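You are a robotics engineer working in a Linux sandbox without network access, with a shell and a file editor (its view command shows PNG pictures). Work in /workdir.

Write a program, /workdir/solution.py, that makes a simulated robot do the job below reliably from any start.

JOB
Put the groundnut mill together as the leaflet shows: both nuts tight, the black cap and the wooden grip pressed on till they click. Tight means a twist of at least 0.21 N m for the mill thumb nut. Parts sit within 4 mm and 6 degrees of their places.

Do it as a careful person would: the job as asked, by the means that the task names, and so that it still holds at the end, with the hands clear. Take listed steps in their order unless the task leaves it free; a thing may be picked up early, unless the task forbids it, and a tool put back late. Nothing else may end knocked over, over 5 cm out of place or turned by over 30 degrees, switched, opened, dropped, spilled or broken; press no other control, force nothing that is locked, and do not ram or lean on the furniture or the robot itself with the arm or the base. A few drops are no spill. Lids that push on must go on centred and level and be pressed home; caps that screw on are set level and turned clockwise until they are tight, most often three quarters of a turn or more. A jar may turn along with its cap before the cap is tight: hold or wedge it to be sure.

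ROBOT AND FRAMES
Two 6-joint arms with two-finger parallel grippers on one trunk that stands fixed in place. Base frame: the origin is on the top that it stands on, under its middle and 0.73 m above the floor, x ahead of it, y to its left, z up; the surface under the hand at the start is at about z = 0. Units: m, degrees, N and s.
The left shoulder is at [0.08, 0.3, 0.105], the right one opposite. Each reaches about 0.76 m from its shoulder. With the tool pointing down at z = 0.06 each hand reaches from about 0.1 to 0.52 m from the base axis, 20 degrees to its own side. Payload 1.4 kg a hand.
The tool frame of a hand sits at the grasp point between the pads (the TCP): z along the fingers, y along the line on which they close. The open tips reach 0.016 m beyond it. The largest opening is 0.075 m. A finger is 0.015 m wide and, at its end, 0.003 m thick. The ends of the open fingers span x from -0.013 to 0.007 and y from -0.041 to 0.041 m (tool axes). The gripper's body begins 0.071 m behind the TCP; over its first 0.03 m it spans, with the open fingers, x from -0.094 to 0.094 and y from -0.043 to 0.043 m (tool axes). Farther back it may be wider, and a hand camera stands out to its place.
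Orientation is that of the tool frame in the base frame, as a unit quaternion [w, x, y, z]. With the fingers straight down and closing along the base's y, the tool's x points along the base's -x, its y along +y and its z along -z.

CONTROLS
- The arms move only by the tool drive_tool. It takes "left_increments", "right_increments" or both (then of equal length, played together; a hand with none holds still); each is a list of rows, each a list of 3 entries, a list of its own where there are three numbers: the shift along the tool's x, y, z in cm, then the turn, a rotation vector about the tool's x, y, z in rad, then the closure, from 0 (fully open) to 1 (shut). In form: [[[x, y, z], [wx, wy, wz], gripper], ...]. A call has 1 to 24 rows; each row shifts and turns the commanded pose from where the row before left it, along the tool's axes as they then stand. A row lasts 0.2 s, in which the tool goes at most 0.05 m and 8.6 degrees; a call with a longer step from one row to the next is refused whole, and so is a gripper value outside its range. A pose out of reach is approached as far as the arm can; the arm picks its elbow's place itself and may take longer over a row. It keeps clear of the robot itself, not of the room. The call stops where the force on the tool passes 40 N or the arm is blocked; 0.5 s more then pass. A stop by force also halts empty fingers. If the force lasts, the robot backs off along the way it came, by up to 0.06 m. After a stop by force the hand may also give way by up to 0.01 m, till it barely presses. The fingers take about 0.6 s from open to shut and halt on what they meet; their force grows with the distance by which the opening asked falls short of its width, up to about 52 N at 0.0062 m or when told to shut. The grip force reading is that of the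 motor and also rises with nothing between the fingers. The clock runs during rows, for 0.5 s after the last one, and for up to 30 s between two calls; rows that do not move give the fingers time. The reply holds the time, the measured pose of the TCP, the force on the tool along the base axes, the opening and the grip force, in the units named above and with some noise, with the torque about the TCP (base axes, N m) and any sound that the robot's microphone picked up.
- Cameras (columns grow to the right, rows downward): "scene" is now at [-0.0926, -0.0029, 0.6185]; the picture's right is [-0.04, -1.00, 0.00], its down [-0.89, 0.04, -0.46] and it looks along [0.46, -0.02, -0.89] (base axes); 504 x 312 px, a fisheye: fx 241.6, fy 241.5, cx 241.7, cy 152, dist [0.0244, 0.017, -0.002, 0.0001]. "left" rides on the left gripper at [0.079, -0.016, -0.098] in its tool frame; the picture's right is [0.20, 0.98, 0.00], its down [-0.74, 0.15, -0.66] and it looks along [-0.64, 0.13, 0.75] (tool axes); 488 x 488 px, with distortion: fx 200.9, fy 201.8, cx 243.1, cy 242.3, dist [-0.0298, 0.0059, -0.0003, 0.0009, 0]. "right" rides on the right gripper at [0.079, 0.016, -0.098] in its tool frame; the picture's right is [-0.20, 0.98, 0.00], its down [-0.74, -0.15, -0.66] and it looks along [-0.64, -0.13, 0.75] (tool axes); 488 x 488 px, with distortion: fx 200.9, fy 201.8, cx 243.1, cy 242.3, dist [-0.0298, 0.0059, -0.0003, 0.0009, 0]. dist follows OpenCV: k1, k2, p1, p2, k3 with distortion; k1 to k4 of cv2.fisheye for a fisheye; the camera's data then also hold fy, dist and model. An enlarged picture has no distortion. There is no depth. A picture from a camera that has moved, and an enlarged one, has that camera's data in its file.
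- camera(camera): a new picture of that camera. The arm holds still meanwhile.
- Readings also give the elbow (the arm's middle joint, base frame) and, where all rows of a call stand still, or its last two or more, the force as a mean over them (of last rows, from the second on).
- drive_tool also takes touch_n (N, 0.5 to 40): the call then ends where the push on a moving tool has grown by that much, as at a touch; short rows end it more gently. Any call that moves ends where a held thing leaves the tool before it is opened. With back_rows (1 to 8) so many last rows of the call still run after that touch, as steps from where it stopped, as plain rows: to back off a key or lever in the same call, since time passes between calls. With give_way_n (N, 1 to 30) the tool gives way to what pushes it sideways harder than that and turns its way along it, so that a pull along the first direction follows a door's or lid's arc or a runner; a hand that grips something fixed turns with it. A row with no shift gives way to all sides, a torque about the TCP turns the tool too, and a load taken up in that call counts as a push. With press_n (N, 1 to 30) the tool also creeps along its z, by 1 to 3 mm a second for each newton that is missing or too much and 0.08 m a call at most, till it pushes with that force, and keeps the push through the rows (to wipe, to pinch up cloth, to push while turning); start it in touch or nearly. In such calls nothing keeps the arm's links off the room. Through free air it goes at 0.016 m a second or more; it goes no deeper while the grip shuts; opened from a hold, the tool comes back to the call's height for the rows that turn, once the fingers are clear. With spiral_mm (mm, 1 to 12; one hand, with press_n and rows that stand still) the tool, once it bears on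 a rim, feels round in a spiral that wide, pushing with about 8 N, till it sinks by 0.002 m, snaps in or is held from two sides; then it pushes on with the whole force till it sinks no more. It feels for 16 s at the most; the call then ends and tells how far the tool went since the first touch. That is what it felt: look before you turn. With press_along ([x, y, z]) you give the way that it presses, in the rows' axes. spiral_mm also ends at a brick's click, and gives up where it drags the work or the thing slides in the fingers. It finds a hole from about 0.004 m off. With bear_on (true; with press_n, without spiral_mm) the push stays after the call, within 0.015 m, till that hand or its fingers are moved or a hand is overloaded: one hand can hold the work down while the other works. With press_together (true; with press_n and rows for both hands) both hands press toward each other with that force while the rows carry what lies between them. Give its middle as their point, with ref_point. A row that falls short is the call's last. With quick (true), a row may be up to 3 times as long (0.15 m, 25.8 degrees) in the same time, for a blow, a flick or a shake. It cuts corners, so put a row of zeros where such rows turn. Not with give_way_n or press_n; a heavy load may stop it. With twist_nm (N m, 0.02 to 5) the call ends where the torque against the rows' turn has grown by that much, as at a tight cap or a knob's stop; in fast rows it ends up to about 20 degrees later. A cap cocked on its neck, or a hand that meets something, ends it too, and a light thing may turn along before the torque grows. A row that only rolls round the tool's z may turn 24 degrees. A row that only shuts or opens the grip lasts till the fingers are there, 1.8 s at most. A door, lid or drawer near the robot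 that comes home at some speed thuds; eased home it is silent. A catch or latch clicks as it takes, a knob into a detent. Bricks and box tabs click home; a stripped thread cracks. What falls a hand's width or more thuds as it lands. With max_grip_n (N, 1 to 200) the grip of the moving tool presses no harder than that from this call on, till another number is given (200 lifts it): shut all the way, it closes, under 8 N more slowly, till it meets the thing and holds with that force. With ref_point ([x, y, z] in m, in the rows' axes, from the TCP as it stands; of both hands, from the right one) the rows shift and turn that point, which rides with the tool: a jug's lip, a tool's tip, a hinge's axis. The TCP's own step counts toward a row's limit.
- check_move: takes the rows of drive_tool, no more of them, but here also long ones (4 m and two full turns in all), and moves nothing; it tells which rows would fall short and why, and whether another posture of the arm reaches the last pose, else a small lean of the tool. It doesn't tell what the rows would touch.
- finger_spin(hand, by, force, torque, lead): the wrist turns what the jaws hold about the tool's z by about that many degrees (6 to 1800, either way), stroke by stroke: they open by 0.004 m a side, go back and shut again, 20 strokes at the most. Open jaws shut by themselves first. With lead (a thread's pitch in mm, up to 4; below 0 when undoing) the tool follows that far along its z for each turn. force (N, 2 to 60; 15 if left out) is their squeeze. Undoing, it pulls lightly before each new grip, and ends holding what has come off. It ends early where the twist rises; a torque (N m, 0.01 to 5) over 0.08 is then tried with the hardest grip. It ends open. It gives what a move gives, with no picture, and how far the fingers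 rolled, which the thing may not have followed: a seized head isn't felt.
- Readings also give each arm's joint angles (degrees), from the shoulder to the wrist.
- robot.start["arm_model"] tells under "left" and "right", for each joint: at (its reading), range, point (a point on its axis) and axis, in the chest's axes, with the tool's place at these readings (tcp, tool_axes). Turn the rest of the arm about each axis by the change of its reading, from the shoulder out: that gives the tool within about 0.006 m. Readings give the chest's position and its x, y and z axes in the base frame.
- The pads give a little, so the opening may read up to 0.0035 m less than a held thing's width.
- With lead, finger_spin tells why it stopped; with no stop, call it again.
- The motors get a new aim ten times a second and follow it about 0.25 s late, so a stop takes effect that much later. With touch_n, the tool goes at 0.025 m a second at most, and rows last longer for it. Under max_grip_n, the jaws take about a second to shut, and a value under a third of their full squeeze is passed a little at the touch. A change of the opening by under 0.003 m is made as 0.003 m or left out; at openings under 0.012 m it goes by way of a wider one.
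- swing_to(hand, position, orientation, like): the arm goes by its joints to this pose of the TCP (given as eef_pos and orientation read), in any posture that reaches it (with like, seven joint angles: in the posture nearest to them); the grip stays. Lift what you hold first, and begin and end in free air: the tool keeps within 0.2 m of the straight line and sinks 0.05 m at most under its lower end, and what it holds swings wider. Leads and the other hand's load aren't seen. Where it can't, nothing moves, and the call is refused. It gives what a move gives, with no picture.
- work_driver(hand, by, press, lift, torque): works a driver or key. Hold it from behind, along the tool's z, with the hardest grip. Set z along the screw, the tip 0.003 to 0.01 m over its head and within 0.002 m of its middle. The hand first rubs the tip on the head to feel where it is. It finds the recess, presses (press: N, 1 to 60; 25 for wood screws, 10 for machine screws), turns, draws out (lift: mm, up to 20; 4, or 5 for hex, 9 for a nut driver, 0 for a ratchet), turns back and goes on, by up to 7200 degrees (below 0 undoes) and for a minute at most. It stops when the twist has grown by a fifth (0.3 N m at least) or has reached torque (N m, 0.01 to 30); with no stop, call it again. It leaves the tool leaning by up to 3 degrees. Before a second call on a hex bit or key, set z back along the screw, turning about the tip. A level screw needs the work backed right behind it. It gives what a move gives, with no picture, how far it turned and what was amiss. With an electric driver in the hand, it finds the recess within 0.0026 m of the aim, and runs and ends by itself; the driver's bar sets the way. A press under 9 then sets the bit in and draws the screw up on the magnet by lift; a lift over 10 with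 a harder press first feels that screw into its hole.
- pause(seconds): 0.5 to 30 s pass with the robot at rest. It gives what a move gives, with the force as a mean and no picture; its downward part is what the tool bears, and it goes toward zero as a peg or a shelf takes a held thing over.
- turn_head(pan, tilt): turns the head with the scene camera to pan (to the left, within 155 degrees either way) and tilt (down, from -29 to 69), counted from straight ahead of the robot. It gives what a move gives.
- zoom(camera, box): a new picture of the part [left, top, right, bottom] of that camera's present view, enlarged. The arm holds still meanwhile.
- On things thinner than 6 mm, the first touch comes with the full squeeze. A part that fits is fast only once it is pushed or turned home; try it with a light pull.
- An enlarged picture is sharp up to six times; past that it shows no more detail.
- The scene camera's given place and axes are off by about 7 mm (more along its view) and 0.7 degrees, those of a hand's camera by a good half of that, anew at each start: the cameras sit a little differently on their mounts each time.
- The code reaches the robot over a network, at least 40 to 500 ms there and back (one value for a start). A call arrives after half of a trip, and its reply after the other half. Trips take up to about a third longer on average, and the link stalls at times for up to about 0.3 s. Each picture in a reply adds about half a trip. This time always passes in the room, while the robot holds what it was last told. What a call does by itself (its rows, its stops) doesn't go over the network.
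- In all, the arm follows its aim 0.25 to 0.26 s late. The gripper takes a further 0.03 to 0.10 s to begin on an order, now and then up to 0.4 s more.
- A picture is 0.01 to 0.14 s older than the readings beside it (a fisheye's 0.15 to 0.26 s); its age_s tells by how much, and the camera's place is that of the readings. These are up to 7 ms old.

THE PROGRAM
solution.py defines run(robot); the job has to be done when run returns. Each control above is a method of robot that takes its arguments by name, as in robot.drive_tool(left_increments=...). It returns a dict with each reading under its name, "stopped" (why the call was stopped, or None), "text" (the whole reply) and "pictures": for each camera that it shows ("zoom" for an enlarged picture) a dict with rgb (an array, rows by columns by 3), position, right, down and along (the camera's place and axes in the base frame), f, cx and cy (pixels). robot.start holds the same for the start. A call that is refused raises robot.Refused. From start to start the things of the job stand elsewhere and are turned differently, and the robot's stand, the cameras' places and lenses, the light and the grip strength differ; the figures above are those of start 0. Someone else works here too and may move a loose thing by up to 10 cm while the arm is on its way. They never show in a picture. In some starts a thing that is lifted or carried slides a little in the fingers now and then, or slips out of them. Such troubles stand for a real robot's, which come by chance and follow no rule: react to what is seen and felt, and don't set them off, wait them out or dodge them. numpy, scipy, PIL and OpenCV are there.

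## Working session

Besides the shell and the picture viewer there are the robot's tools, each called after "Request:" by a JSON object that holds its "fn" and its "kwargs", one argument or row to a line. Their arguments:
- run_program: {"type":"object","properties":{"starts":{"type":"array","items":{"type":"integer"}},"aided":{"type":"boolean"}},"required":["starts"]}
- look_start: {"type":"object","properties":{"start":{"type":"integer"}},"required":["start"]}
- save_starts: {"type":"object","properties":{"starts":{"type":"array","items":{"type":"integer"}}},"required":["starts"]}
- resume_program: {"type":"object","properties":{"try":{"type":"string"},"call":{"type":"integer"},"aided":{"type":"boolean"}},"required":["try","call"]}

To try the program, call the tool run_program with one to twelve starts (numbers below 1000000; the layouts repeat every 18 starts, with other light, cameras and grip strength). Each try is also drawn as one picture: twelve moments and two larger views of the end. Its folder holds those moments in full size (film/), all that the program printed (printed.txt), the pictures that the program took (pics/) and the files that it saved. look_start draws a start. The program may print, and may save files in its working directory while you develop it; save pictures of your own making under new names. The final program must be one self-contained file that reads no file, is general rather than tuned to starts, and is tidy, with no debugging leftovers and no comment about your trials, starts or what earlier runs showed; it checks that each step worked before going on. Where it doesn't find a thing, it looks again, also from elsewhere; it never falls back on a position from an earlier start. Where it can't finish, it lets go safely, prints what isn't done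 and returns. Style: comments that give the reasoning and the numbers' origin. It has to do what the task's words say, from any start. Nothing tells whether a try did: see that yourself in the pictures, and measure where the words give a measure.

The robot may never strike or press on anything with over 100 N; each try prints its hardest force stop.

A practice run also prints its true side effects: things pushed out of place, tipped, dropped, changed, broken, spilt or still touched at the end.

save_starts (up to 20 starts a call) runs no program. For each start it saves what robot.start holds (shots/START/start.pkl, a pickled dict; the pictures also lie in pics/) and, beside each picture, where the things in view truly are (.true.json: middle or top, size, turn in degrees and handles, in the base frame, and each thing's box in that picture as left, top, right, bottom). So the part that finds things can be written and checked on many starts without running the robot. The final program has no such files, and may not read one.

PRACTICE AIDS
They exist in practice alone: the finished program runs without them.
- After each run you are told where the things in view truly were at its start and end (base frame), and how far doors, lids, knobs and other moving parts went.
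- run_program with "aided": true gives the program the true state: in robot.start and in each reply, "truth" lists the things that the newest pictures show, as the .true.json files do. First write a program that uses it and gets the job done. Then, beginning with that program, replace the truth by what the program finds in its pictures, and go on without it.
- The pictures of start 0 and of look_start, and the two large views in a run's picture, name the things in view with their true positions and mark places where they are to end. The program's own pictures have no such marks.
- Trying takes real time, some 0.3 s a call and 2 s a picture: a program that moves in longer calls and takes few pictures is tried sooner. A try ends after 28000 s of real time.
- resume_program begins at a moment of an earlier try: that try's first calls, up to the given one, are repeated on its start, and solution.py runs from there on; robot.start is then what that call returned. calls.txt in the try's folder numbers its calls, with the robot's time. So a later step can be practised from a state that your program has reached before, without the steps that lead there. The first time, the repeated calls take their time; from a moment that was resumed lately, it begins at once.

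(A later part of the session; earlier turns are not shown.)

```bash
cd /workdir/dev; cat p6_arm.py p5_find.py p3_models.py
```

```text
# ----------------------------------------------------------------------------
# Driving an arm accurately in spite of its soft, sticky joints.
# ----------------------------------------------------------------------------
WIDEST = 0.075


class Trouble(Exception):
    """A step did not work out; the message says what was seen or felt."""


class Arm:
    """Poses given to and got from an Arm are true ones. Pictures supply what the motors'
    readings lack: the joints' `offsets`, and for the rest a turn (`bias`) and a shift (`drift`)."""

    # A joint follows only once its aim is this far beyond it (measured in small steps).
    PLAY = np.array([0.05, 0.1, 0.1, 0.75, 0.6, 0.7]) * DEG
    SAG = np.array([0.4, 1, 1, 2, 1.2, 1.2]) * DEG  # in free air no joint trails its aim by more
    STIFFNESS = np.array([200, 240, 190, 11, 11, 10])  # N m a radian, measured while pressing

    def __init__(self, robot, side, sounds):
        self.robot, self.side, self.sounds = robot, side, sounds
        self.linkage = Linkage(robot.start["arm_model"][side], np.array(robot.start["chest position"]))
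        self.offsets, self.bias, self.drift, self.sightings = np.zeros(6), np.eye(4), np.zeros(3), []
        self.read(robot.start)
        self.aim, self.gap = self.q.copy(), WIDEST
        self.lean = np.zeros(6)  # how much of its play each joint has taken up, -1 to 1
        self.lens = View(robot.start["pictures"][side])
        self.given_mount = inverse(self.linkage.tool(self.q)) @ self.lens.eye
        self.mount = self.given_mount
        self.at_mill = None  # the tool's true pose and the joints when the mill was last seen

    def read(self, reply):
        w, x, y, z = reply[self.side + "_orientation"]
        self.q = self.linkage.joints(pose(reply[self.side + "_eef_pos"], Rotation.from_quat([x, y, z, w]).as_matrix()))
        self.opening = reply[self.side + "_opening"]
        self.listen(reply)

    def listen(self, reply):
        heard = reply["text"].partition("heard:")[2].partition("\n")[0]
        self.sounds += heard.replace(",", " ").split()

    @property
    def tool(self):
        return self.tools(self.q)

    def tools(self, q):
        T = self.linkage.tool(q + self.offsets) @ self.bias
        T[..., :3, 3] += self.drift
        return T

    def joints(self, T):
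        T = np.array(T)
        T[..., :3, 3] -= self.drift
        return self.linkage.joints(T @ inverse(self.bias)) - self.offsets

    def is_at(self, T, q=None):
        """Takes note that the tool truly is at T, with the joints as they are or at q."""
        reading = self.linkage.tool((self.q if q is None else q) + self.offsets)
        self.bias, self.drift = pose(axes=reading[:3, :3].T @ T[:3, :3]), T[:3, 3] - reading[:3, 3]

    def learn(self, shift, angle):
        """Keeps the tool's present pose as a sighting, good to a shift and an angle, and fits
        the joints' offsets to all sightings. That carries what was seen over to other postures."""
        T = self.tool
        self.sightings = [s for s in self.sightings if np.abs(s[0] - self.q).max() > 6 * DEG]
        self.sightings.append((self.q, T, np.repeat([shift, angle], 3)))
        q, seen, errors = (np.array(column) for column in zip(*self.sightings))
        # Big joints are found up to a degree off, the wrist's up to 6; the arm's foot some millimetres.
        likely = np.r_[np.array([0.7, 0.7, 0.7, 3, 3, 4]) * DEG, [6 * MM] * 3]

        def misses(x):
            tools = self.linkage.tool(q + x[:6])
            turns = Rotation.from_matrix(seen[:, :3, :3] @ tools[:, :3, :3].transpose(0, 2, 1)).as_rotvec()
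            return np.r_[(np.c_[(seen - tools)[:, :3, 3] - x[6:], turns] / errors).ravel(), x / likely]
        self.offsets = least_squares(misses, np.r_[self.offsets, 0, 0, 0], x_scale=likely, loss="soft_l1").x[:6]
        self.is_at(T)

    def hand(self):
        """The hand as an entry of a scene: it hides things from its camera."""
        return hand_solids(self.opening), self.tool

    def look(self, points):
        """An enlarged picture of the given points from the hand's camera."""
        self.lens.eye = self.tool @ self.mount
        reply = self.robot.zoom(camera=self.side, box=self.lens.box_around(points))
        view = View(reply["pictures"]["zoom"])
        self.listen(reply)
        # The wrist creeps on after a move; the picture tells where it has got to.
        self.q = self.linkage.joints(view.eye @ inverse(self.given_mount))
        view.eye = self.tool @ self.mount
        return view

    def find_mount(self):
        """Places the camera on the hand by the two open fingertips, which must
        show dark against a plain ground. Their corners lie at `tips`."""
        tips = np.array([[6.5, side * (self.opening / MM / 2 + 1.3), 15.5] for side in (-1, 1)]) * MM
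        view = self.look(carry(self.tool, np.vstack([tips + [0, side * 0.022, 0] for side in (-1, 1)])))
        view.eye = self.given_mount
        grey = view.rgb.mean(2)
        dark = np.argwhere(grey < 0.55 * np.median(grey))[:, ::-1]
        seen = []
        for pixel in view.project(tips):
            near = dark[np.linalg.norm(dark - pixel, axis=1) < 0.1 * view.focal[0]]
            if len(near) < 50:
                raise Trouble(f"the {self.side} fingertips do not show")
            seen.append(near[near[:, 1] < near[:, 1].min() + 4].mean(0))
        offset = least_squares(lambda by: (view.project(tips + by * MM) - seen).ravel(), np.zeros(3)).x
        self.mount = shifted(self.given_mount, -offset * MM)

    def send(self, aims, gap=None, **how):
        """Plays joint aims as rows of drive_tool. A change of the fingers' gap comes
        first, in a row of its own. Returns why it stopped, or None."""
        gap = self.gap if gap is None else float(np.clip(gap, 0, WIDEST))
        rows, last = [], self.aim
        for aim in [self.aim] * (gap != self.gap) + list(aims):
            whole = inverse(self.linkage.tool(last)) @ self.linkage.tool(aim)
            # A row may go 50 mm and 8.6 degrees at most.
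            count = int(max(length(whole[:3, 3]) / 0.044, length(turn_of(whole)) / (7.5 * DEG))) + 1
            between = np.linspace(last, aim, count + 1)
            for a, b in zip(between, between[1:]):
                step = inverse(self.linkage.tool(a)) @ self.linkage.tool(b)
                rows.append((b, [(step[:3, 3] * 100).tolist(), turn_of(step).tolist(), 1 - gap / WIDEST]))
            last = aim
        for first in range(0, len(rows), 24):
            some, sag = rows[first:first + 24], self.aim - self.q
            reply = self.robot.drive_tool(**{self.side + "_increments": [row for _, row in some]}, **how)
            self.read(reply)
            self.gap = gap
            for aim, _ in some:
                self.lean = np.clip(self.lean + (aim - self.aim) / self.PLAY / 2, -1, 1)
                self.aim = aim
            if reply["stopped"] or "commanded pose is now the measured" in reply["text"]:
                self.aim, self.lean = self.q.copy(), np.zeros(6)
                return (reply["stopped"] or "it fell short").partition(";")[0]
            if "out of reach" in reply["text"]:
                self.aim = self.q + sag
                return "it was out of reach"
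        return None

    @property
    def sag(self):
        """How far the joints' load holds them back from their aims."""
        return self.aim - self.q - self.lean * self.PLAY

    def follow(self, path, gap=None, sag=None, **how):
        """Takes the joints along a path, aiming ahead of each by its sag and its play."""
        sag = self.sag if sag is None else sag
        aims, lean = [], self.lean
        for before, q in zip([self.q, *path], path):
            # The play is crossed gradually, or the readings' scatter would make it hunt.
            lean = np.clip(lean + (q - before) / (0.3 * DEG), -1, 1)
            aims.append(q + sag + lean * self.PLAY)
        stopped = self.send(aims + aims[-1:], gap, **how)
        if not stopped:
            self.lean = lean
        return stopped

    def through(self, poses, **how):
        path = self.joints(poses)
        if np.min(self.linkage.slack(path)) < -1 * DEG:
            raise Trouble("a move would leave the arm's reach")
        return self.follow(path, **how)

    def line(self, goal, speed=0.05, **how):
        """Moves the tool straight to a pose, at `speed` in m/s."""
        start = self.tool
        far = max(length(goal[:3, 3] - start[:3, 3]), 0.15 * length(turn_of(inverse(start) @ goal)))
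        count = int(far / (0.2 * speed)) + 1
        return self.through([blend(start, goal, (n + 1) / count) for n in range(count)], **how)

    def withdraw(self, by):
        """Shifts the tool straight by a vector, as far as the arm reaches."""
        path = self.joints([shifted(self.tool, share * by) for share in np.linspace(0, 1, int(length(by) / 0.01) + 2)[1:]])
        path = path[:np.argmin(np.r_[self.linkage.slack(path), -1] > 0)]
        return self.follow(path) if len(path) else None

    def slopes(self, point):
        """How a point of the tool (tool axes) moves with each joint, 3 x 6."""
        return np.array([carry(T, point) - carry(self.tool, point) for T in self.tools(self.q + np.eye(6) * 1e-4)]).T / 1e-4

    def nudge(self, point, by, rows=1, force=0.0, **how):
        """Shifts a point of the tool by the three big joints alone. They have hardly any play, so
        this is the exact way to go a few millimetres. `force` (N) is added to the point's downward
        push: each joint is aimed ahead by as much as its share will bend it, or the soft wrist
        would turn the push aside."""
        slopes = self.slopes(point)
        step = np.r_[np.linalg.solve(slopes[:, :3], by), 0, 0, 0] - force * slopes[2] / self.STIFFNESS
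        aims = [np.clip(self.aim + step * min(n / rows, 1), self.linkage.low, self.linkage.high) for n in range(1, rows + 2)]
        return self.send(aims, **how)

    def settle(self, goal, point=(0, 0, 0), within=0.9 * MM):
        """Brings the tool to a pose, above all its `point` (tool axes)."""
        for attempt in range(4):
            miss = carry(goal, point) - carry(self.tool, point)
            if attempt < 2 and (length(turn_of(inverse(goal) @ self.tool)) > 0.9 * DEG or length(miss) > 5 * MM):
                stopped = self.line(goal)
            elif length(miss) > within:
                stopped = self.nudge(point, miss * (1 if length(miss) > 2 * MM else 0.7))
            else:
                return
            if stopped:
                raise Trouble(f"the {self.side} hand was stopped: {stopped}")

    def set_gap(self, gap, **how):
        return self.send([], gap, **how)


# ----------------------------------------------------------------------------
# Finding things on the table by colour, outline and edges.
# ----------------------------------------------------------------------------
def stitched(tiles, focal=850.0):
    """One picture from enlarged pictures that a camera took without moving."""
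    ends = [(np.array([[0, 0], t["rgb"].shape[1::-1]]) - [t["cx"], t["cy"]]) / t["f"] for t in tiles]
    low, high = np.min(ends, (0, 1)), np.max(ends, (0, 1))
    size = tuple(int(n) for n in (high - low) * focal)
    total, weight = 0, 1e-6
    for tile in tiles:
        k = focal / tile["f"]
        warp = np.c_[np.eye(2) * k, -low * focal - k * np.array([tile["cx"], tile["cy"]])]
        ramps = [np.minimum(np.arange(n) + 1, n - np.arange(n)) for n in tile["rgb"].shape[:2]]
        share = cv2.warpAffine(np.minimum.outer(*ramps).astype(np.float32) ** 2, warp, size)[..., None]
        total += share * cv2.warpAffine(tile["rgb"], warp, size, borderMode=cv2.BORDER_REPLICATE)
        weight += share
    return dict(tiles[0], rgb=(total / weight).astype(np.uint8), f=focal, cx=-low[0] * focal, cy=-low[1] * focal)


class Colours:
    """Sorts a view's pixels by their colour against the green table's, which
    cancels the camera's cast and the light. warm is log(red / green), cool is
    log(blue / green) and bright is log(green), each less the table's."""

    def __init__(self, view):
        log = cv2.GaussianBlur(view.log, (0, 0), 0.7)
        r, g, b = log.transpose(2, 0, 1)
        green = (g - r > 0.07) & (2 * g - r - b > 0.08) & (g > 3.6)
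        r, g, b = (log - (np.median(log[green], 0) if green.any() else 0)).transpose(2, 0, 1)
        self.warm, self.cool, self.bright = r - g, b - g, g
        self.blank = view.rgb.max(2) == 0
        # Measured (warm, cool): table within 0.06 of nought, greys (0.17, 0.1 to 0.2),
        # wood (0.42, -0.1 to -0.25), brass (0.38, -0.67), red paint (0.9, 0.1).
        red = self.warm > 0.6
        gold = ~red & (self.cool < -0.38) & (self.warm > 0.12)
        wood = ~red & ~gold & (self.warm > 0.29) & (self.cool < 0.03)
        # Black gloss mirrors the table's green, but darker than any shadow.
        self.table = ~gold & (0.7 * self.warm + 0.3 * self.cool < 0.085) & (self.bright > -0.8)
        grey = ~(red | gold | wood | self.table | self.blank)
        self.masks = {"red": red, "gold": gold, "wood": wood,
                      "light": grey & (self.bright > -0.65), "dark": grey & (self.bright < -0.15)}


def silhouette(view, scene, grown=0):
    """The pixels that the scene's solids cover, widened by `grown` pixels."""
    mask = np.zeros((view.height, view.width), np.uint8)
    for solids, T in scene:
        for solid in solids:
            points = carry(T, solid.hull())
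            if np.max((points - view.eye[:3, 3]) @ view.eye[:3, 2]) > 0.01:
                cv2.fillConvexPoly(mask, cv2.convexHull(np.round(view.project(points)).astype(np.int32)), 1)
    return cv2.dilate(mask, np.ones((2 * grown + 1,) * 2, np.uint8)) > 0


def outline_match(view, image, kind, poses, fine=True):
    """For each pose, the image's mean within the part's outline less that just
    outside it. For an image that is 1 on the part's colour, a true pose gives about 1."""
    def seen(points, poses):
        return view.project(points @ poses[:, :3, :3].transpose(0, 2, 1) + poses[:, None, :3, 3])

    scores = view.pick(image, seen(kind.patch if fine else kind.core, poses), 0.5).mean(1)
    likely = scores > (0 if fine else 0.55)
    angles = np.linspace(0, 2 * np.pi, 33 if fine else 13)[1:]
    ways = np.c_[np.cos(angles), np.sin(angles)]
    corners = seen(kind.corners, poses[likely])
    rim = np.take_along_axis(corners, np.argmax(corners @ ways.T, 1)[..., None], 1)
    rim = np.concatenate([rim, (rim + np.roll(rim, 1, 1)) / 2], 1)
    ways = np.vstack([ways, unit(ways + np.roll(ways, 1, 0))])
    scale = view.focal[0] / np.linalg.norm(poses[likely, :3, 3] - view.eye[:3, 3], axis=1)
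    scores[likely] -= view.pick(image, rim + ways * scale[:, None, None] * (2 if fine else 5) * MM, 0.5).mean(1)
    return np.where(likely, scores, 0)


def grid(low, high, step):
    x, y = np.meshgrid(*[np.arange(a, b + step / 2, step) for a, b in zip(low[:2], high[:2])])
    return np.c_[x.ravel(), y.ravel(), 0 * x.ravel()]


def search(view, colours, kind, rest, low, high, known, yaws=None, count=1):
    """Looks for a part that rests on the table in the pose `rest`, at any turn,
    with its middle between the corners low and high. `known` is the scene of
    things already placed. Returns (score, pose) for the likely spots, best first."""
    image = colours.masks[kind.colour].astype(np.float32)
    image[silhouette(view, known, 1) | colours.blank] = 0.5
    middle = carry(rest, kind.middle)
    if yaws is None:
        period = kind.period if rest[2, 2] ** 2 > 0.9 else 2 * np.pi
        yaws = np.arange(0, period + 1e-6, min(7 * MM / kind.size, 15 * DEG))
    spots = grid(low, high, np.clip(kind.size / 10, 3 * MM, 7 * MM)) + middle[2] * UP
    # Only spots near a rim of the right colour can hold the part.
    span = int(kind.size * view.focal[0] / length(spots.mean(0) - view.eye[:3, 3])) | 1
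    share = view.pick(cv2.blur((image > 0.7).astype(np.float32), (span, span)), view.project(spots), 0)
    spots = spots[(share > 0.04) & (view.pick(cv2.dilate(colours.table.astype(np.uint8), np.ones((3 * span,) * 2)),
                                             view.project(spots), 0) > 0)]
    if len(spots) == 0:
        return []
    poses = np.tile([upright((0, 0, 0), yaw) @ shifted(rest, -middle) for yaw in yaws], (len(spots), 1, 1, 1))
    poses[..., :3, 3] += spots[:, None]
    scores = np.stack([outline_match(view, image, kind, poses[:, j], False) for j in range(len(yaws))], 1)
    found = []
    while len(found) < 14 and scores.max() > 0.25 and sum(f[0] > 1.35 for f in found) < count:
        i, j = np.unravel_index(np.argmax(scores), scores.shape)
        # Trying the other quarter turns too tells the ends and sides of a nearly even part apart.
        quarters = range(int(round((yaws[-1] - yaws[0]) / (np.pi / 2))) or 1)
        starts = [turned_about(poses[i, j], n * np.pi / 2 * UP, spots[i]) for n in quarters]
        found.append(max((judged(view, colours, image, kind, T, known) for T in starts), key=lambda f: f[0]))
        scores[np.linalg.norm(spots - spots[i], axis=1) < kind.size + 8 * MM] = 0
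    return sorted(found, key=lambda f: -f[0])


def judged(view, colours, image, kind, T, known):
    """Fits the part's edges from T. The score adds outline and edges, each up to
    1, and takes off for a grey of the wrong shade."""
    for step in (3 * MM, 2 * MM, 1 * MM):
        turns = (0, -0.7, 0.7) if kind.period or abs(T[2, 2]) < 0.9 else (0,)
        near = np.array([shifted(turned_about(T, UP * n * step / kind.size, carry(T, kind.middle)), by)
                         for by in grid([-step] * 2, [step] * 2, step) for n in turns])
        scores = outline_match(view, image, kind, near)
        T = near[np.argmax(scores)]
    if scores.max() < 0.3:
        return float(scores.max()), T
    spread = ([3 * MM, 3 * MM, 0.3 * MM], [0.2 * DEG, 0.2 * DEG, 5 * DEG])
    T, support, _ = max((fit([view], kind.solids, T, known, spread, reach=reach * MM) for reach in (1.5, 4)),
                        key=lambda f: f[1])
    if kind.bore:
        # The bore is what tells a burr from the cooker's discs of the same size.
        support = (support + edge_support(view, kind.bore, T, known)) / 2
    score = outline_match(view, image, kind, T[None])[0] + support
    if kind.shade is not None:
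        pixels = view.project(carry(T, kind.patch))
        pixels = pixels[view.pick(image, pixels, 0) > 0.7]
        if len(pixels):
            cool, bright = (np.percentile(view.pick(i, pixels, 0), 60) for i in (colours.cool, colours.bright))
            score -= max(abs(cool - kind.shade[0]) - 0.03, 0) * 6 + max(abs(bright - kind.shade[1]) - 0.25, 0) * 2
    return float(score), T


# ----------------------------------------------------------------------------
# The mill's parts (mm), measured in enlarged pictures. Each stands on z = 0.
# ----------------------------------------------------------------------------
POST, PIN = 72, 94  # how far the posts and the crank's pin are from the spindle

STAND = [box(-99.5, 99.5, -64.8, 64.8, 3.5, 20.6, "wood"),
         prism(rounded(89.8, 51.3, 18.2), 20.6, 30, "red", posts=False),
         Lathe([(14.8, 30), (14.8, 60.5, 0), (13.8, 61.5), (6.9, 61.5), (5.3, 60.4), (5.3, 30, 0)], colour="red")]
for end in (-POST, POST):
    STAND += [Lathe([(9.3, 30), (7.7, 38, 0), (7.7, 120.2), (0, 120.2)], (end, 0), "red"),
              Lathe([(4.5, 120.2), (4.5, 152.5, 0), (3.95, 152.6, 0), (3.95, 177, 0), (3, 178), (0, 178)], (end, 0))]

HOLDER = [box(-40, 40, -35, 35, 0, 45, "wood")]

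MODELS = {
    "bowl": [Lathe([(50.9, 0), (56.1, 33, 0), (56.4, 34), (52.8, 34), (48.3, 3.6), (18.5, 3.6), (18.5, 22.3),
                    (16.4, 22.3), (16.4, 0)], colour="light")],
    "spindle": [Lathe([(3.5, 0, 0), (5, 1.5), (5, 160), (0, 160)]),
                Lathe([(3.5, 176, 0), (3.5, 184.3, 0), (2, 187), (0, 187)]), prism(hexagon(8.5), 160, 174.2),
                Block(np.c_[hexagon(8.5), [174.2] * 6], np.c_[hexagon(6.6), [176] * 6])],
    "lower burr": [Lathe([(27.9, 0), (27.9, 15), (5.5, 15), (5.5, 0)], colour="dark")],
    "upper burr": [Lathe([(27.9, 0), (27.9, 15), (13, 15), (13, 19), (11, 21), (5.5, 21), (5.5, 0)], colour="light")],
    "worm": [Lathe([(0, 0), (9.5, 0), (9.5, 34), (5.6, 34), (5.6, 0, 0)], colour="light"),
             Lathe([(9.5, 3, 0), (12.1, 5, 0), (12.1, 27, 0), (9.5, 30, 0)], colour="light", outline=False)],
    "hopper": [Lathe([(23.5, 0), (52.9, 34.1), (52.9, 46), (49.3, 46), (49.3, 34.2), (21, 0)], colour="red")],
    "bridge": [box(-62, -10, -7.1, 7.1, 0.6, 13.3, "light"), box(10, 62, -7.1, 7.1, 0.6, 13.3, "light")],
    "nut": [Lathe([(0, 0), (8.7, 0), (8.7, 6, 0), (14.7, 6), (14.7, 18.2, 0), (14, 19), (4, 19), (4, 1, 0)],
                  colour="gold")],
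    "collar": [Lathe([(11, 0), (11, 30), (6.8, 30), (5.4, 28.6), (5.4, 0)], colour="light")],
    "crank": [Lathe([(12.3, 0), (12.3, 14.3), (4.6, 14.3), (4.6, 0, 0)], colour="red"),
              box(11, 83, -6.8, 6.8, 0.7, 10.6, "red"),
              Lathe([(0, 0), (12, 0), (12, 14.5), (0, 14.5)], (PIN, 0), "red"),
              Lathe([(4, 14.5), (4, 38.3, 0), (2.3, 41), (0, 41)], (PIN, 0))],
    "cap": [Lathe([(0, 0), (11, 0), (11, 16), (6.5, 19.7, 0), (0, 20)], colour="dark")],
    "grip": [Lathe([(0, 0), (11, 0, 0), (11.8, 1), (11.8, 28, 0), (14.2, 42, 0), (12, 54.3, 0), (8, 56, 0),
                    (0, 56)], colour="wood")],
}
for end in (-1, 1):
    MODELS["hopper"] += [Lathe([(5.2, 26), (11, 26), (11, 52), (5.2, 52), (5.2, 26.1, 0)], (end * POST, 0), "red"),
                         box(*sorted([end * 51, end * 62]), -5.4, 5.4, 35, 46, "red")]
for x, bore in ((-POST, 5.3), (0, 5.9), (POST, 5.3)):
    MODELS["bridge"].append(Lathe([(12, 0), (12, 14), (bore, 14), (bore, 0)], (x, 0), "light"))


def hand_solids(opening):
    """What of its own hand the hand camera sees, a little oversize (tool axes)."""
    solids = [box(-94, 13, -52, 52, -101, -62)]
    for s in (-1, 1):
        def section(x0, x1, thick, z):
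            y = s * (opening / MM / 2 - 0.6)
            return [(x0, y, z), (x1, y, z), (x1, y + s * thick, z), (x0, y + s * min(thick, 9), z)]
        knuckle = section(-18, 8.5, 7, -5)
        solids += [Block(section(-2, 8, 4, 17), knuckle), Block(knuckle, section(-62, 11, 28, -62))]
    return solids


class Kind:
    """A sort of part. period is the turn about its axis after which it looks the
    same (0 for a round part); shade is a grey's (cool, bright), see Colours."""

    def __init__(self, name, solids, colour, period=0.0, shade=None, bore=None):
        self.name, self.solids, self.colour = name, solids, colour
        self.period, self.shade = period, shade
        self.bore = bore and [Lathe([bore, (bore[0], bore[1] - 1, 0)])]
        hull = hull_of(solids)
        self.middle = (hull.min(0) + hull.max(0)) / 2
        self.size = float(np.max(hull.max(0) - self.middle))
        self.skin = skin_of(solids, 4 * MM)
        # Points of the main colour: a few well within the part, many on its skin, and its corners.
        painted = [s for s in solids if s.colour == colour] or solids
        skins = [(skin_of([s], self.size / 3), s.hull().mean(0)) for s in painted]
        self.core = np.vstack([skin + 3 * MM * unit(middle - skin) for skin, middle in skins])
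        self.patch = skin_of(painted, self.size / 8)
        self.corners = hull_of(painted)[ConvexHull(hull_of(painted)).vertices]


KINDS = {k.name: k for k in [
    Kind("plate", STAND[1:3], "red", np.pi), Kind("holder", HOLDER, "wood", np.pi),
    Kind("bowl", MODELS["bowl"], "light", shade=(0.11, 0.0)),
    Kind("spindle", MODELS["spindle"], "light"),
    Kind("lower burr", MODELS["lower burr"], "dark", shade=(0.2, -0.5), bore=(5.5, 15)),
    Kind("upper burr", MODELS["upper burr"], "light", shade=(0.19, 0.05), bore=(5.5, 21)),
    Kind("worm", MODELS["worm"], "light", shade=(0.17, -0.1)),
    Kind("hopper", MODELS["hopper"], "red", np.pi),
    Kind("bridge", MODELS["bridge"], "light", np.pi, shade=(0.19, 0.05)),
    Kind("nut", MODELS["nut"], "gold"),
    Kind("collar", MODELS["collar"], "light", shade=(0.09, 0.2)),
    Kind("crank", MODELS["crank"], "red", 2 * np.pi),
    Kind("cap", MODELS["cap"], "dark", shade=(0.19, -0.75)),
    Kind("grip", MODELS["grip"], "wood")]}
```

```bash
cd /workdir/dev; cat p1_geom.py p2_vision.py p4_kin.py; cat ed.py lg pic slips
```

```text
import copy

import numpy as np
import cv2
from scipy.optimize import least_squares
from scipy.sparse.csgraph import dijkstra
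from scipy.spatial import ConvexHull, cKDTree
from scipy.spatial.transform import Rotation

# ----------------------------------------------------------------------------
# Poses are 4 x 4 matrices. Lengths are metres; MM and DEG make numbers legible.
# ----------------------------------------------------------------------------
MM, DEG = 1e-3, np.pi / 180
UP = np.array([0.0, 0.0, 1.0])


def unit(v):
    v = np.asarray(v, float)
    return v / np.maximum(np.linalg.norm(v, axis=-1, keepdims=True), 1e-12)


def length(v):
    return float(np.linalg.norm(v))


def wrap(angle, period=2 * np.pi):
    return (angle + period / 2) % period - period / 2


def turn(vector):
    return cv2.Rodrigues(np.asarray(vector, float))[0]


def turn_of(matrix):
    return Rotation.from_matrix(matrix[:3, :3]).as_rotvec()


def pose(place=(0, 0, 0), axes=None):
    T = np.eye(4)
    T[:3, 3] = place
    if axes is not None:
        T[:3, :3] = axes
    return T


def upright(place, yaw=0.0):
    return pose(place, turn(UP * yaw))


def inverse(T):
    return pose(-T[:3, :3].T @ T[:3, 3], T[:3, :3].T)


def carry(T, points):
    return np.asarray(points, float) @ T[:3, :3].T + T[:3, 3]


def shifted(T, by):
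    return pose(T[:3, 3] + by, T[:3, :3])


def turned_about(T, vector, point):
    R = turn(vector)
    return pose(R @ (T[:3, 3] - point) + point, R @ T[:3, :3])


def yaw_of(T):
    return float(np.arctan2(T[1, 0], T[0, 0]))


def angle_between(a, b):
    return float(np.arctan2(length(np.cross(a, b)), np.dot(a, b)))


def swing(a, b):
    """The shortest turn that takes direction a to direction b."""
    return unit(np.cross(a, b)) * angle_between(a, b)


def around(points, margin):
    """The points, each moved by a margin in all six directions."""
    return np.vstack([points + margin * way for way in np.vstack([np.eye(3), -np.eye(3)])])


def blend(A, B, share):
    return pose(A[:3, 3] + share * (B[:3, 3] - A[:3, 3]),
                A[:3, :3] @ turn(share * turn_of(inverse(A) @ B)))


# ----------------------------------------------------------------------------
# Solids. Each gives what a ray meets first, and points on its edges as seen
# from an eye, `spacing` radians apart.
# ----------------------------------------------------------------------------
def line_points(a, b, step):
    n = max(int(round(length(b - a) / step)), 1)
    share = (np.arange(n)[:, None] + 0.5) / n
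    return a + share * (b - a), np.tile(unit(b - a), (n, 1))


class Lathe:
    """A turned solid. The profile lists (radius, height) in mm; a third entry
    of 0 marks a rounded corner, which shows no edge of its own."""

    def __init__(self, profile, at=(0, 0), colour=None, outline=True):
        self.r = np.array([p[0] for p in profile]) * MM
        self.z = np.array([p[1] for p in profile]) * MM
        self.sharp = [len(p) < 3 or p[2] for p in profile]
        self.at = np.array([at[0], at[1], 0]) * MM
        self.colour, self.outline = colour, outline

    def hull(self):
        a = np.arange(12) * np.pi / 6
        return np.vstack([np.c_[r * np.cos(a), r * np.sin(a), 0 * a + z]
                          for r, z in zip(self.r, self.z)]) + self.at

    def skin(self, step):
        rings = []
        for r0, z0, r1, z1 in zip(self.r, self.z, self.r[1:], self.z[1:]):
            for share in np.linspace(0, 1, int(np.hypot(r1 - r0, z1 - z0) / step) + 2):
                r, z = r0 + share * (r1 - r0), z0 + share * (z1 - z0)
                a = np.linspace(0, 2 * np.pi, int(2 * np.pi * r / step) + 3)[1:]
                rings.append(np.c_[r * np.cos(a), r * np.sin(a), 0 * a + z])
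        return np.vstack(rings) + self.at

    def edges(self, eye, spacing):
        found, step = [], spacing * length(self.at + self.z.mean() * UP - eye)
        for r, z, sharp in zip(self.r, self.z, self.sharp):
            if sharp and r > 0:
                n = max(int(2 * np.pi * r / step), 12)
                a = (np.arange(n) + 0.5) * 2 * np.pi / n
                found.append((np.c_[r * np.cos(a), r * np.sin(a), 0 * a + z] + self.at,
                              np.c_[-np.sin(a), np.cos(a), 0 * a]))
        e = eye - self.at
        for r0, z0, r1, z1 in zip(self.r, self.z, self.r[1:], self.z[1:]):
            if z1 <= z0 or not self.outline:
                continue  # flats and bores have no outline
            # A cone's outline is where its tangent plane holds the eye.
            c = (r0 + (r1 - r0) * (e[2] - z0) / (z1 - z0)) / max(np.hypot(e[0], e[1]), 1e-9)
            if abs(c) < 1:
                for a in np.arctan2(e[1], e[0]) + np.array([-1, 1]) * np.arccos(c):
                    out = np.array([np.cos(a), np.sin(a), 0])
                    found.append(line_points(self.at + r0 * out + z0 * UP,
                                             self.at + r1 * out + z1 * UP, step))
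        return found

    def hit(self, origin, rays):
        """Distance along each unit ray to the surface (inf for a miss)."""
        o = origin - self.at
        best = np.full(len(rays), np.inf)
        dz, flat = rays[:, 2], rays[:, 0] ** 2 + rays[:, 1] ** 2
        across, start = rays[:, :2] @ o[:2], o[0] ** 2 + o[1] ** 2
        with np.errstate(all="ignore"):
            for r0, z0, r1, z1 in zip(self.r, self.z, self.r[1:], self.z[1:]):
                if z0 == z1:
                    t = (z0 - o[2]) / dz
                    rr = start + 2 * t * across + t * t * flat
                    ok = (t > 0) & (rr >= min(r0, r1) ** 2) & (rr <= max(r0, r1) ** 2)
                    best = np.where(ok & (t < best), t, best)
                    continue
                k = (r1 - r0) / (z1 - z0)
                m = r0 + k * (o[2] - z0)
                a, b = flat - (k * dz) ** 2, across - m * k * dz
                root = np.sqrt(b * b - a * (start - m * m))
                for t in ((-b - root) / a, (-b + root) / a):
                    z = o[2] + t * dz
                    ok = (t > 0) & (z >= min(z0, z1)) & (z <= max(z0, z1))
                    best = np.where(ok & (t < best), t, best)
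        return best


class Block:
    """A convex solid between two polygons with corresponding corners (mm)."""

    def __init__(self, bottom, top, colour=None, posts=True):
        self.bottom, self.top = np.array(bottom, float) * MM, np.array(top, float) * MM
        self.colour, self.posts = colour, posts
        b, t, n = self.bottom, self.top, len(bottom)
        faces = [b[:3], t[:3]] + [(b[i], b[(i + 1) % n], t[i]) for i in range(n)]
        normals = unit([np.cross(f[1] - f[0], f[2] - f[0]) for f in faces])
        inward = np.array([f[0] for f in faces]) - self.hull().mean(0)
        self.normals = normals * np.sign(np.sum(normals * inward, 1))[:, None]
        self.limits = (self.hull() @ self.normals.T).max(0)

    def hull(self):
        return np.vstack([self.bottom, self.top])

    def skin(self, step):
        middle = self.top.mean(0)
        rings = []
        for a, b in ((self.bottom, self.top), (self.top, 0 * self.top + middle)):
            count = int(np.linalg.norm(b - a, axis=1).max() / step) + 2
            rings += [a + share * (b - a) for share in np.linspace(0, 1, count)]
        return np.vstack([np.linspace(p, q, int(length(q - p) / step) + 2)
                          for ring in rings for p, q in zip(ring, np.roll(ring, 1, 0))])

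    def edges(self, eye, spacing):
        b, t, n, step = self.bottom, self.top, len(self.top), spacing * length(self.hull().mean(0) - eye)
        lines = [(ring[i], ring[(i + 1) % n]) for ring in (b, t) for i in range(n)]
        if self.posts:
            lines += list(zip(b, t))
        return [line_points(p, q, step) for p, q in lines]

    def hit(self, origin, rays):
        speed = rays @ self.normals.T
        with np.errstate(all="ignore"):
            t = (self.limits - self.normals @ origin) / speed
        enter = np.where(speed < 0, t, -np.inf).max(1)
        leave = np.where(speed > 0, t, np.inf).min(1)
        return np.where((enter < leave) & (enter > 0), enter, np.inf)


class Placed:
    """Solids at a pose within a larger model."""

    def __init__(self, solids, T):
        self.solids, self.T = solids, T

    def hull(self):
        return carry(self.T, hull_of(self.solids))

    def edges(self, eye, spacing):
        return [(carry(self.T, points), along @ self.T[:3, :3].T) for solid in self.solids
                for points, along in solid.edges(carry(inverse(self.T), eye), spacing)]

    def hit(self, origin, rays):
        return first_hit([(self.solids, self.T)], origin, rays)


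def prism(outline, z0, z1, colour=None, **how):
    return Block([(x, y, z0) for x, y in outline], [(x, y, z1) for x, y in outline], colour, **how)


def box(x0, x1, y0, y1, z0, z1, colour=None, **how):
    return prism([(x0, y0), (x1, y0), (x1, y1), (x0, y1)], z0, z1, colour, **how)


def rounded(half_x, half_y, radius):
    return [(sx * (half_x - radius) + radius * np.cos(a), sy * (half_y - radius) + radius * np.sin(a))
            for k, (sx, sy) in enumerate([(1, 1), (-1, 1), (-1, -1), (1, -1)])
            for a in (k + np.linspace(0, 1, 4)) * np.pi / 2]


def hexagon(flats, at=(0, 0)):
    a = np.arange(6) * np.pi / 3
    return np.c_[np.cos(a), np.sin(a)] * flats / np.sqrt(3) + at


def first_hit(scene, eye, rays):
    """Distance along rays to a scene, which is a list of (solids, pose)."""
    best = np.full(len(rays), np.inf)
    for solids, T in scene:
        origin, local = carry(inverse(T), eye), rays @ T[:3, :3]
        for solid in solids:
            best = np.minimum(best, solid.hit(origin, local))
    return best


def hull_of(solids):
    return np.vstack([solid.hull() for solid in solids])


def skin_of(solids, step):
    """Points on the solids' surfaces, about one to a cube of side `step`."""
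    points = np.vstack([solid.skin(step) for solid in solids])
    return points[np.unique(np.round(points / (0.7 * step)), axis=0, return_index=True)[1]]


# ----------------------------------------------------------------------------
# Pictures, and fitting a model's edges to them.
# ----------------------------------------------------------------------------
class View:
    """A picture with its camera. eye is the camera's pose (right, down, along)."""

    def __init__(self, picture, eye=None):
        self.rgb = np.asarray(picture["rgb"])
        self.height, self.width = self.rgb.shape[:2]
        self.focal = np.array([picture["f"], picture.get("fy", picture["f"])], float)
        self.centre = np.array([picture["cx"], picture["cy"]], float)
        self.model, self.dist = picture.get("model"), picture.get("dist")
        axes = np.array([picture["right"], picture["down"], picture["along"]], float).T
        u, _, vt = np.linalg.svd(axes)
        self.eye = pose(picture["position"], u @ vt) if eye is None else eye
        # Logarithms make an edge as strong in shade as in bright light.
        self.log = cv2.GaussianBlur(np.log(self.rgb.astype(np.float32) + 12), (0, 0), 0.8)

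    def project(self, points):
        c = carry(inverse(self.eye), np.atleast_2d(points))
        xy = c[..., :2] / np.maximum(c[..., 2:], 1e-3)
        rr = np.sum(xy * xy, -1, keepdims=True) if self.model else None
        if self.model == "fisheye":
            a = np.arctan(np.sqrt(rr))
            xy = unit(xy) * a * (1 + sum(k * a ** (2 * i + 2) for i, k in enumerate(self.dist)))
        elif self.model:
            k1, k2, p1, p2 = self.dist[:4]
            x, y, rr = xy[:, :1], xy[:, 1:], np.minimum(rr, 4.0)
            xy = xy * (1 + k1 * rr + k2 * rr * rr) + np.hstack(
                [2 * p1 * x * y + p2 * (rr + 2 * x * x), p1 * (rr + 2 * y * y) + 2 * p2 * x * y])
        return xy * self.focal + self.centre

    def inside(self, pixels, margin=0):
        return np.all((pixels >= margin) & (pixels <= np.array([self.width, self.height]) - 1 - margin), -1)

    def box_around(self, points):
        """A square box for zoom that holds the points, as far as the picture goes."""
        pixels = np.clip(self.project(points), 0, [self.width, self.height])
        side = int(np.clip(np.ptp(pixels, axis=0).max(), 84, self.height))  # 84 px: six times enlarged
        corner = (pixels.min(0) + pixels.max(0) - side) / 2
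        left, top = np.clip(corner, 0, [self.width - side, self.height - side]).astype(int).tolist()
        return [left, top, left + side, top + side]

    def pick(self, image, pixels, beyond):
        """The image's values at the nearest pixels; `beyond` outside of it."""
        column = np.clip(pixels[..., 0] + 0.5, 0, self.width - 1).astype(int)
        row = np.clip(pixels[..., 1] + 0.5, 0, self.height - 1).astype(int)
        return np.where(self.inside(pixels), image[row, column], beyond)

    def sample(self, image, pixels):
        pixels = np.asarray(pixels, np.float32)
        return cv2.remap(image, pixels[..., 0], pixels[..., 1], cv2.INTER_LINEAR,
                         borderMode=cv2.BORDER_REPLICATE)


def visible_edges(view, solids, T, others, spacing=5.0):
    """Points on the edges that the view shows of a model at T, with their
    directions, about `spacing` pixels apart."""
    eye = view.eye[:3, 3]
    local_eye = carry(inverse(T), eye)
    found = [edge for solid in solids for edge in solid.edges(local_eye, spacing / view.focal[0])]
    points = carry(T, np.vstack([p for p, _ in found]))
    along = np.vstack([d for _, d in found]) @ T[:3, :3].T
    keep = view.inside(view.project(points), 3) & ((points - eye) @ view.eye[:3, 2] > 0.02)
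    points, along = points[keep], along[keep]
    far = np.linalg.norm(points - eye, axis=1)
    keep = first_hit([(solids, T)] + list(others), eye, unit(points - eye)) > far - 0.7 * MM
    return points[keep], along[keep]


def edge_normals(view, points, along):
    pixels = view.project(points)
    tangent = unit(view.project(points + 0.2 * MM * along) - pixels)
    return pixels, tangent, np.c_[-tangent[:, 1], tangent[:, 0]]


def edge_profiles(view, pixels, tangent, normal, reach):
    """How much like an edge (0 to 1) the picture is at each whole pixel up to
    `reach` along each normal, and that edge's offset to a fraction of a pixel."""
    offsets = np.arange(-reach - 2, reach + 3, dtype=float)
    line = pixels[:, None] + offsets[None, :, None] * normal[:, None]
    strips = [view.sample(view.log, line + s * tangent[:, None]) for s in (-1.5, 0, 1.5)]
    mean = sum(strips) / 3
    across = np.linalg.norm(mean[:, 2:] - mean[:, :-2], axis=2) / 2
    lengthwise = np.linalg.norm(strips[2] - strips[0], axis=2)[:, 2:-2] / 3
    left, mid, right = across[:, :-2], across[:, 1:-1], across[:, 2:]
    peak = (mid > left) & (mid >= right)
    fine = offsets[2:-2] + np.where(peak, (right - left) / (2 * (2 * mid - left - right) + 1e-9), 0)
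    # Sensor grain gives slopes of about 0.015 a pixel; clear edges 0.05 and more.
    strength = mid ** 2 / (mid ** 2 + 0.04 ** 2 + (2 * lengthwise) ** 2)
    return np.where(peak, strength, 0), fine


def fit(views, solids, T, others=(), spread=(5 * MM, 3 * DEG), prior=None, reach=4 * MM, pivot=None):
    """Moves the model from T until its edges lie on the pictures' edges.

    Each edge point is drawn to the picture's edges within a window that
    narrows from `reach` to about a pixel. `spread` is how far the model may
    plausibly be from `prior`: shift and turn, each one number or one for each
    axis of the frame, about `pivot` (else the model's middle). Returns the pose, the share of the edges that the
    pictures bear out, and the covariance (shift, turn) about the model's middle."""
    prior = T if prior is None else prior
    hull = hull_of(solids)
    middle = (hull.min(0) + hull.max(0)) / 2 if pivot is None else pivot
    stiffness = np.diag(1 / np.r_[np.ones(3) * spread[0], np.ones(3) * spread[1]] ** 2)
    support, H = 0.0, stiffness
    for stage in range(7):
        gathered = []
        centre = carry(T, middle)
        for view in views:
            points, along = visible_edges(view, solids, T, others)
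            if len(points) < 5:
                continue
            pixels, tangent, normal = edge_normals(view, points, along)
            scale = view.focal[0] / length(points.mean(0) - view.eye[:3, 3])
            window = max(reach * scale * 0.55 ** stage if stage < 5 else 0, 1.2)
            strength, offset = edge_profiles(view, pixels, tangent, normal, int(min(2 * window + 2, 60)))
            slope = np.stack([np.sum((view.project(points + 1e-4 * e) - pixels) * normal, 1) / 1e-4
                              for e in np.eye(3)], 1)
            gathered.append((np.hstack([slope, np.cross(points - centre, slope)]), strength, offset, window))
        if not gathered:
            return T, 0.0, np.linalg.inv(stiffness)
        away = np.r_[centre - carry(prior, middle), turn_of(T @ inverse(prior))]
        step = np.zeros(6)
        for _ in range(5):
            H, g, borne = stiffness.copy(), -stiffness @ (away + step), []
            for J, strength, offset, window in gathered:
                miss = offset - (J @ step)[:, None]
                pull = strength * np.exp(-0.5 * (miss / window) ** 2)
                total = pull.sum(1) + 0.15  # the 0.15 stands for "no edge here"
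                # Neighbouring points err alike, so each counts as 2 px off at best.
                weight = pull.sum(1) / total / (4 + window ** 2)
                H += J.T @ (J * weight[:, None])
                g += J.T @ ((pull * miss).sum(1) / total / (4 + window ** 2))
                borne.append(pull.max(1))
            step += np.linalg.solve(H, g)
        support = float(np.concatenate(borne).mean())
        T = shifted(turned_about(T, step[3:], centre), step[:3])
    return T, support, np.linalg.inv(H)


def edge_support(view, solids, T, others):
    """The share of a model's visible edges that the picture shows where they should be."""
    points, along = visible_edges(view, solids, T, others)
    if len(points) < 5:
        return 0.0
    return float(edge_profiles(view, *edge_normals(view, points, along), 2)[0].max(1).mean())


def slide_to_edges(view, solids, T, others, reach):
    """Slides the model across the view, by up to `reach`, to where its edges
    match best. Returns the pose there and the match (0 to 1)."""
    points, along = visible_edges(view, solids, T, others, spacing=8)
    if len(points) < 8:
        return T, 0.0
    depth = (points.mean(0) - view.eye[:3, 3]) @ view.eye[:3, 2]
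    pixels, _, normal = edge_normals(view, points, along)
    span = reach * view.focal[0] / depth
    stride = max(span / 24, 1.0)
    soft = cv2.GaussianBlur(view.log, (0, 0), 0.7 * stride)
    slopes = [cv2.Sobel(soft, -1, 1 - i, i) * (stride + 1) / 16 for i in (0, 1)]
    steps = np.arange(-span, span + stride / 2, stride)
    shifts = np.stack(np.meshgrid(steps, steps), -1).reshape(-1, 2)
    at = pixels + shifts[:, None]
    gx, gy = (view.sample(slope, at) for slope in slopes)
    across = np.sum((gx * normal[:, :1] + gy * normal[:, 1:]) ** 2, 2)
    lengthwise = np.sum((gy * normal[:, :1] - gx * normal[:, 1:]) ** 2, 2)
    match = (across / (across + 0.04 ** 2 + 4 * lengthwise)).mean(1)
    best = int(np.argmax(match))
    return shifted(T, view.eye[:3, :2] @ (shifts[best] * depth / view.focal)), float(match[best])


def locate(view, solids, T, others, spread, reach, pivot=None, wide=False):
    """Fits a model that may be up to `reach` from T: across the view, and if the
    search is `wide`, along it too. Returns its pose and support."""
    hull = carry(T, hull_of(solids))
    line = hull.mean(0) - view.eye[:3, 3]
    # Depths are so close together that the model's outline moves by about 1.5 mm from one to the next.
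    count = int(reach / length(line) * np.ptp(hull, axis=0).max() / (3 * MM)) + 1 if wide else 0
    slid = sorted((slide_to_edges(view, solids, shifted(T, unit(line) * reach * n / max(count, 1)), others, reach)
                   for n in range(-count, count + 1)), key=lambda start: -start[1])
    return max((fit([view], solids, start, others, spread, T, 3 * MM, pivot)[:2]
                for start in [T] + [start for start, _ in slid[:3]]), key=lambda f: f[1])


# ----------------------------------------------------------------------------
# The arm's geometry.
# ----------------------------------------------------------------------------
def spins(axis, angles):
    """Rotation matrices about one coordinate axis, for an array of angles."""
    R = np.zeros(np.shape(angles) + (3, 3))
    i, j = (axis + 1) % 3, (axis + 2) % 3
    R[..., axis, axis] = 1
    R[..., i, i] = R[..., j, j] = np.cos(angles)
    R[..., j, i], R[..., i, j] = np.sin(angles), -np.sin(angles)
    return R


MOVING = [0, 1, 3, 4, 5, 6]  # of the seven joints in the readings, the third is fixed
LEVEL_HAND = np.array([[0, 0, 1], [0, 1, 0], [-1, 0, 0]], float)  # fingers along x, camera below


def hand_axes(heading, tilt, roll=0.0):
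    """Tool axes with the fingers `tilt` from straight down, towards `heading`."""
    return turn(UP * heading) @ spins(1, np.pi / 2 - tilt) @ spins(0, roll) @ LEVEL_HAND


class Linkage:
    """Closed-form kinematics for arrays of poses. The six joints are: azimuth,
    upper arm's elevation, elbow bend, wrist bend, wrist yaw and roll."""

    def __init__(self, model, chest):
        point, axis = np.array(model["point"]) + chest, unit(model["axis"])
        self.base, shoulder, elbow, wrist = point[0], point[1], point[3], point[4]
        ends = np.linalg.lstsq(np.c_[axis[5], -axis[6]], point[6] - point[5], rcond=None)[0]
        cross = point[6] + ends[1] * axis[6]  # where the yaw and roll axes meet
        tool = pose(np.array(model["tcp"]) + chest, np.array(model["tool_axes"]).T)
        self.shoulder = np.array([length((shoulder - self.base)[:2]), shoulder[2]])
        self.links = length(elbow - shoulder), length(wrist - elbow), length(cross - wrist)
        self.offset = -carry(inverse(tool), cross)
        now = self.joints(tool)
        room = (np.array(model["range"]) - np.array(model["at"])[:, None])[MOVING] * DEG
        # Each joint's sense follows from its axis; these are the axes of mine.
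        side = np.array([-np.sin(now[0]), np.cos(now[0]), 0])
        mine = [UP, -side, side, side, np.cross(unit(cross - wrist), side), tool[:3, 2]]
        self.sense = np.sign(np.sum(axis[MOVING] * mine, 1))
        self.zero = now - self.sense * np.array(model["at"])[MOVING] * DEG
        self.low, self.high = np.sort(now[:, None] + self.sense[:, None] * room, 1).T

    def from_readings(self, degrees):
        return self.zero + self.sense * np.array(degrees)[MOVING] * DEG

    def joints(self, T):
        """Joint angles for tool poses; NaN where the arm is too short."""
        R = T[..., :3, :3]
        w = T[..., :3, 3] - R @ self.offset - [*self.base[:2], 0]
        azimuth = np.arctan2(w[..., 1], w[..., 0])
        local = spins(2, -azimuth) @ R @ LEVEL_HAND.T
        yaw = np.arcsin(np.clip(local[..., 1, 0], -1, 1))
        pitch = np.arctan2(local[..., 2, 0], local[..., 0, 0])
        roll = np.arctan2(-local[..., 1, 2], local[..., 1, 1])
        upper, fore, short = self.links
        out = np.hypot(w[..., 0], w[..., 1]) - self.shoulder[0] - short * np.cos(pitch)
        up = w[..., 2] - self.shoulder[1] - short * np.sin(pitch)
        with np.errstate(invalid="ignore"):
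            bend = np.arccos((out ** 2 + up ** 2 - upper ** 2 - fore ** 2) / (2 * upper * fore))
        lift = np.arctan2(up, out) + np.arctan2(fore * np.sin(bend), upper + fore * np.cos(bend))
        return np.stack([azimuth, lift, bend, wrap(lift - bend - pitch), yaw, roll], -1)

    def skeleton(self, q):
        """Shoulder, elbow, wrist and wrist cross for joint angles."""
        slopes = np.cumsum(q[..., 1:4] * [1, -1, -1], -1)
        steps = np.stack([np.cos(slopes), np.sin(slopes)], -1) * np.array(self.links)[:, None]
        plane = self.shoulder + np.cumsum(np.concatenate([0 * steps[..., :1, :], steps], -2), -2)
        return np.stack([self.base[0] + plane[..., 0] * np.cos(q[..., :1]),
                         self.base[1] + plane[..., 0] * np.sin(q[..., :1]), plane[..., 1]], -1)

    def tool(self, q):
        q = np.asarray(q, float)
        T = np.zeros(q.shape[:-1] + (4, 4))
        T[..., :3, :3] = (spins(2, q[..., 0]) @ spins(1, q[..., 2] + q[..., 3] - q[..., 1])
                          @ spins(2, q[..., 4]) @ spins(0, q[..., 5]) @ LEVEL_HAND)
        T[..., :3, 3] = self.skeleton(q)[..., 3, :] + T[..., :3, :3] @ self.offset
        T[..., 3, 3] = 1
        return T

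    def slack(self, q):
        """How far the joints are from their nearest stop (negative: out of reach).
        A nearly straight elbow counts as a stop, as the arm is unsteady there; so does the
        fold of elbow and wrist at which check_move has the hand meet the upper arm."""
        room = np.minimum(np.minimum(q - self.low, self.high - q).min(-1), 160 * DEG - q[..., 2] - 0.42 * q[..., 3])
        return np.nan_to_num(np.minimum(room, q[..., 2] - 18 * DEG), nan=-1.0)
def sub(f,a,b,n=1):
    s=open(f).read(); assert s.count(a)>=1,(f,a[:60]); open(f,'w').write(s.replace(a,b,n))
def between(f,a,b,new):
    s=open(f).read(); i=s.index(a); j=s.index(b,i) if b else len(s); open(f,'w').write(s[:i]+new+s[j:])
#!/bin/bash
# lg RUN [from] [to] [grep -v pattern]
d=$(ls -d /workdir/runs/$1* | head -1)
awk -F'[][]' -v a=${2:-0} -v b=${3:-99999} '$2+0>=a && $2+0<=b' $d/log.txt | grep -Ev "${4:-  drive|get_bearings|see_hold|travel|   sag}" | sed 's/  */ /g' | cut -c1-${W:-170}
#!/usr/bin/env python
# pic RUN size cols pattern...
import sys,glob,cv2
sys.path.insert(0,'/workdir/dev'); from mont import mont
d=sorted(glob.glob('/workdir/runs/'+sys.argv[1]+'*'))[0]
fs=[f for p in sys.argv[4:] for f in sorted(glob.glob(d+'/'+p+'*'))]
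mont([cv2.imread(f)[...,::-1] for f in fs],int(sys.argv[3]),int(sys.argv[2]),'/tmp/m.png',[f.split('/')[-1][:-4] for f in fs]); print(len(fs))
#!/usr/bin/env python
# slips RUNPREFIX : every loss of a part, where it happened and how the part lay afterwards
import sys,glob,re
N={'bowl':'paste bowl','spindle':'mill spindle','worm':'feed worm','hopper':'mill hopper','bridge':'bridge bar','collar':'spacer collar','crank':'mill crank','nut':'mill thumb nut','cap':'spindle cap','grip':'crank grip'}
for d in sorted(sum((glob.glob('/workdir/runs/'+a+'*') for a in sys.argv[1:]),[])):
    L=open(d+'/log.txt').read().split('\n'); part=None
    for i,l in enumerate(L):
        m=re.search(r'=== TAKE (.*?) (left|right)',l)
        if m: part=m[1]
        if 'drive' in l and 'left the tool' in l:
            nxt=next((x for x in L[i:] if ' TRUTH ' in x),'')
            pos=re.search(r'\[([^\[\]]*)\] F',l)[1].split()
            print(d[-12:],l.split()[0],part,'at',[round(float(p)) for p in pos],'->',re.findall("'%s', ([^)]*)\\)"%N.get(part,part),nxt))
```

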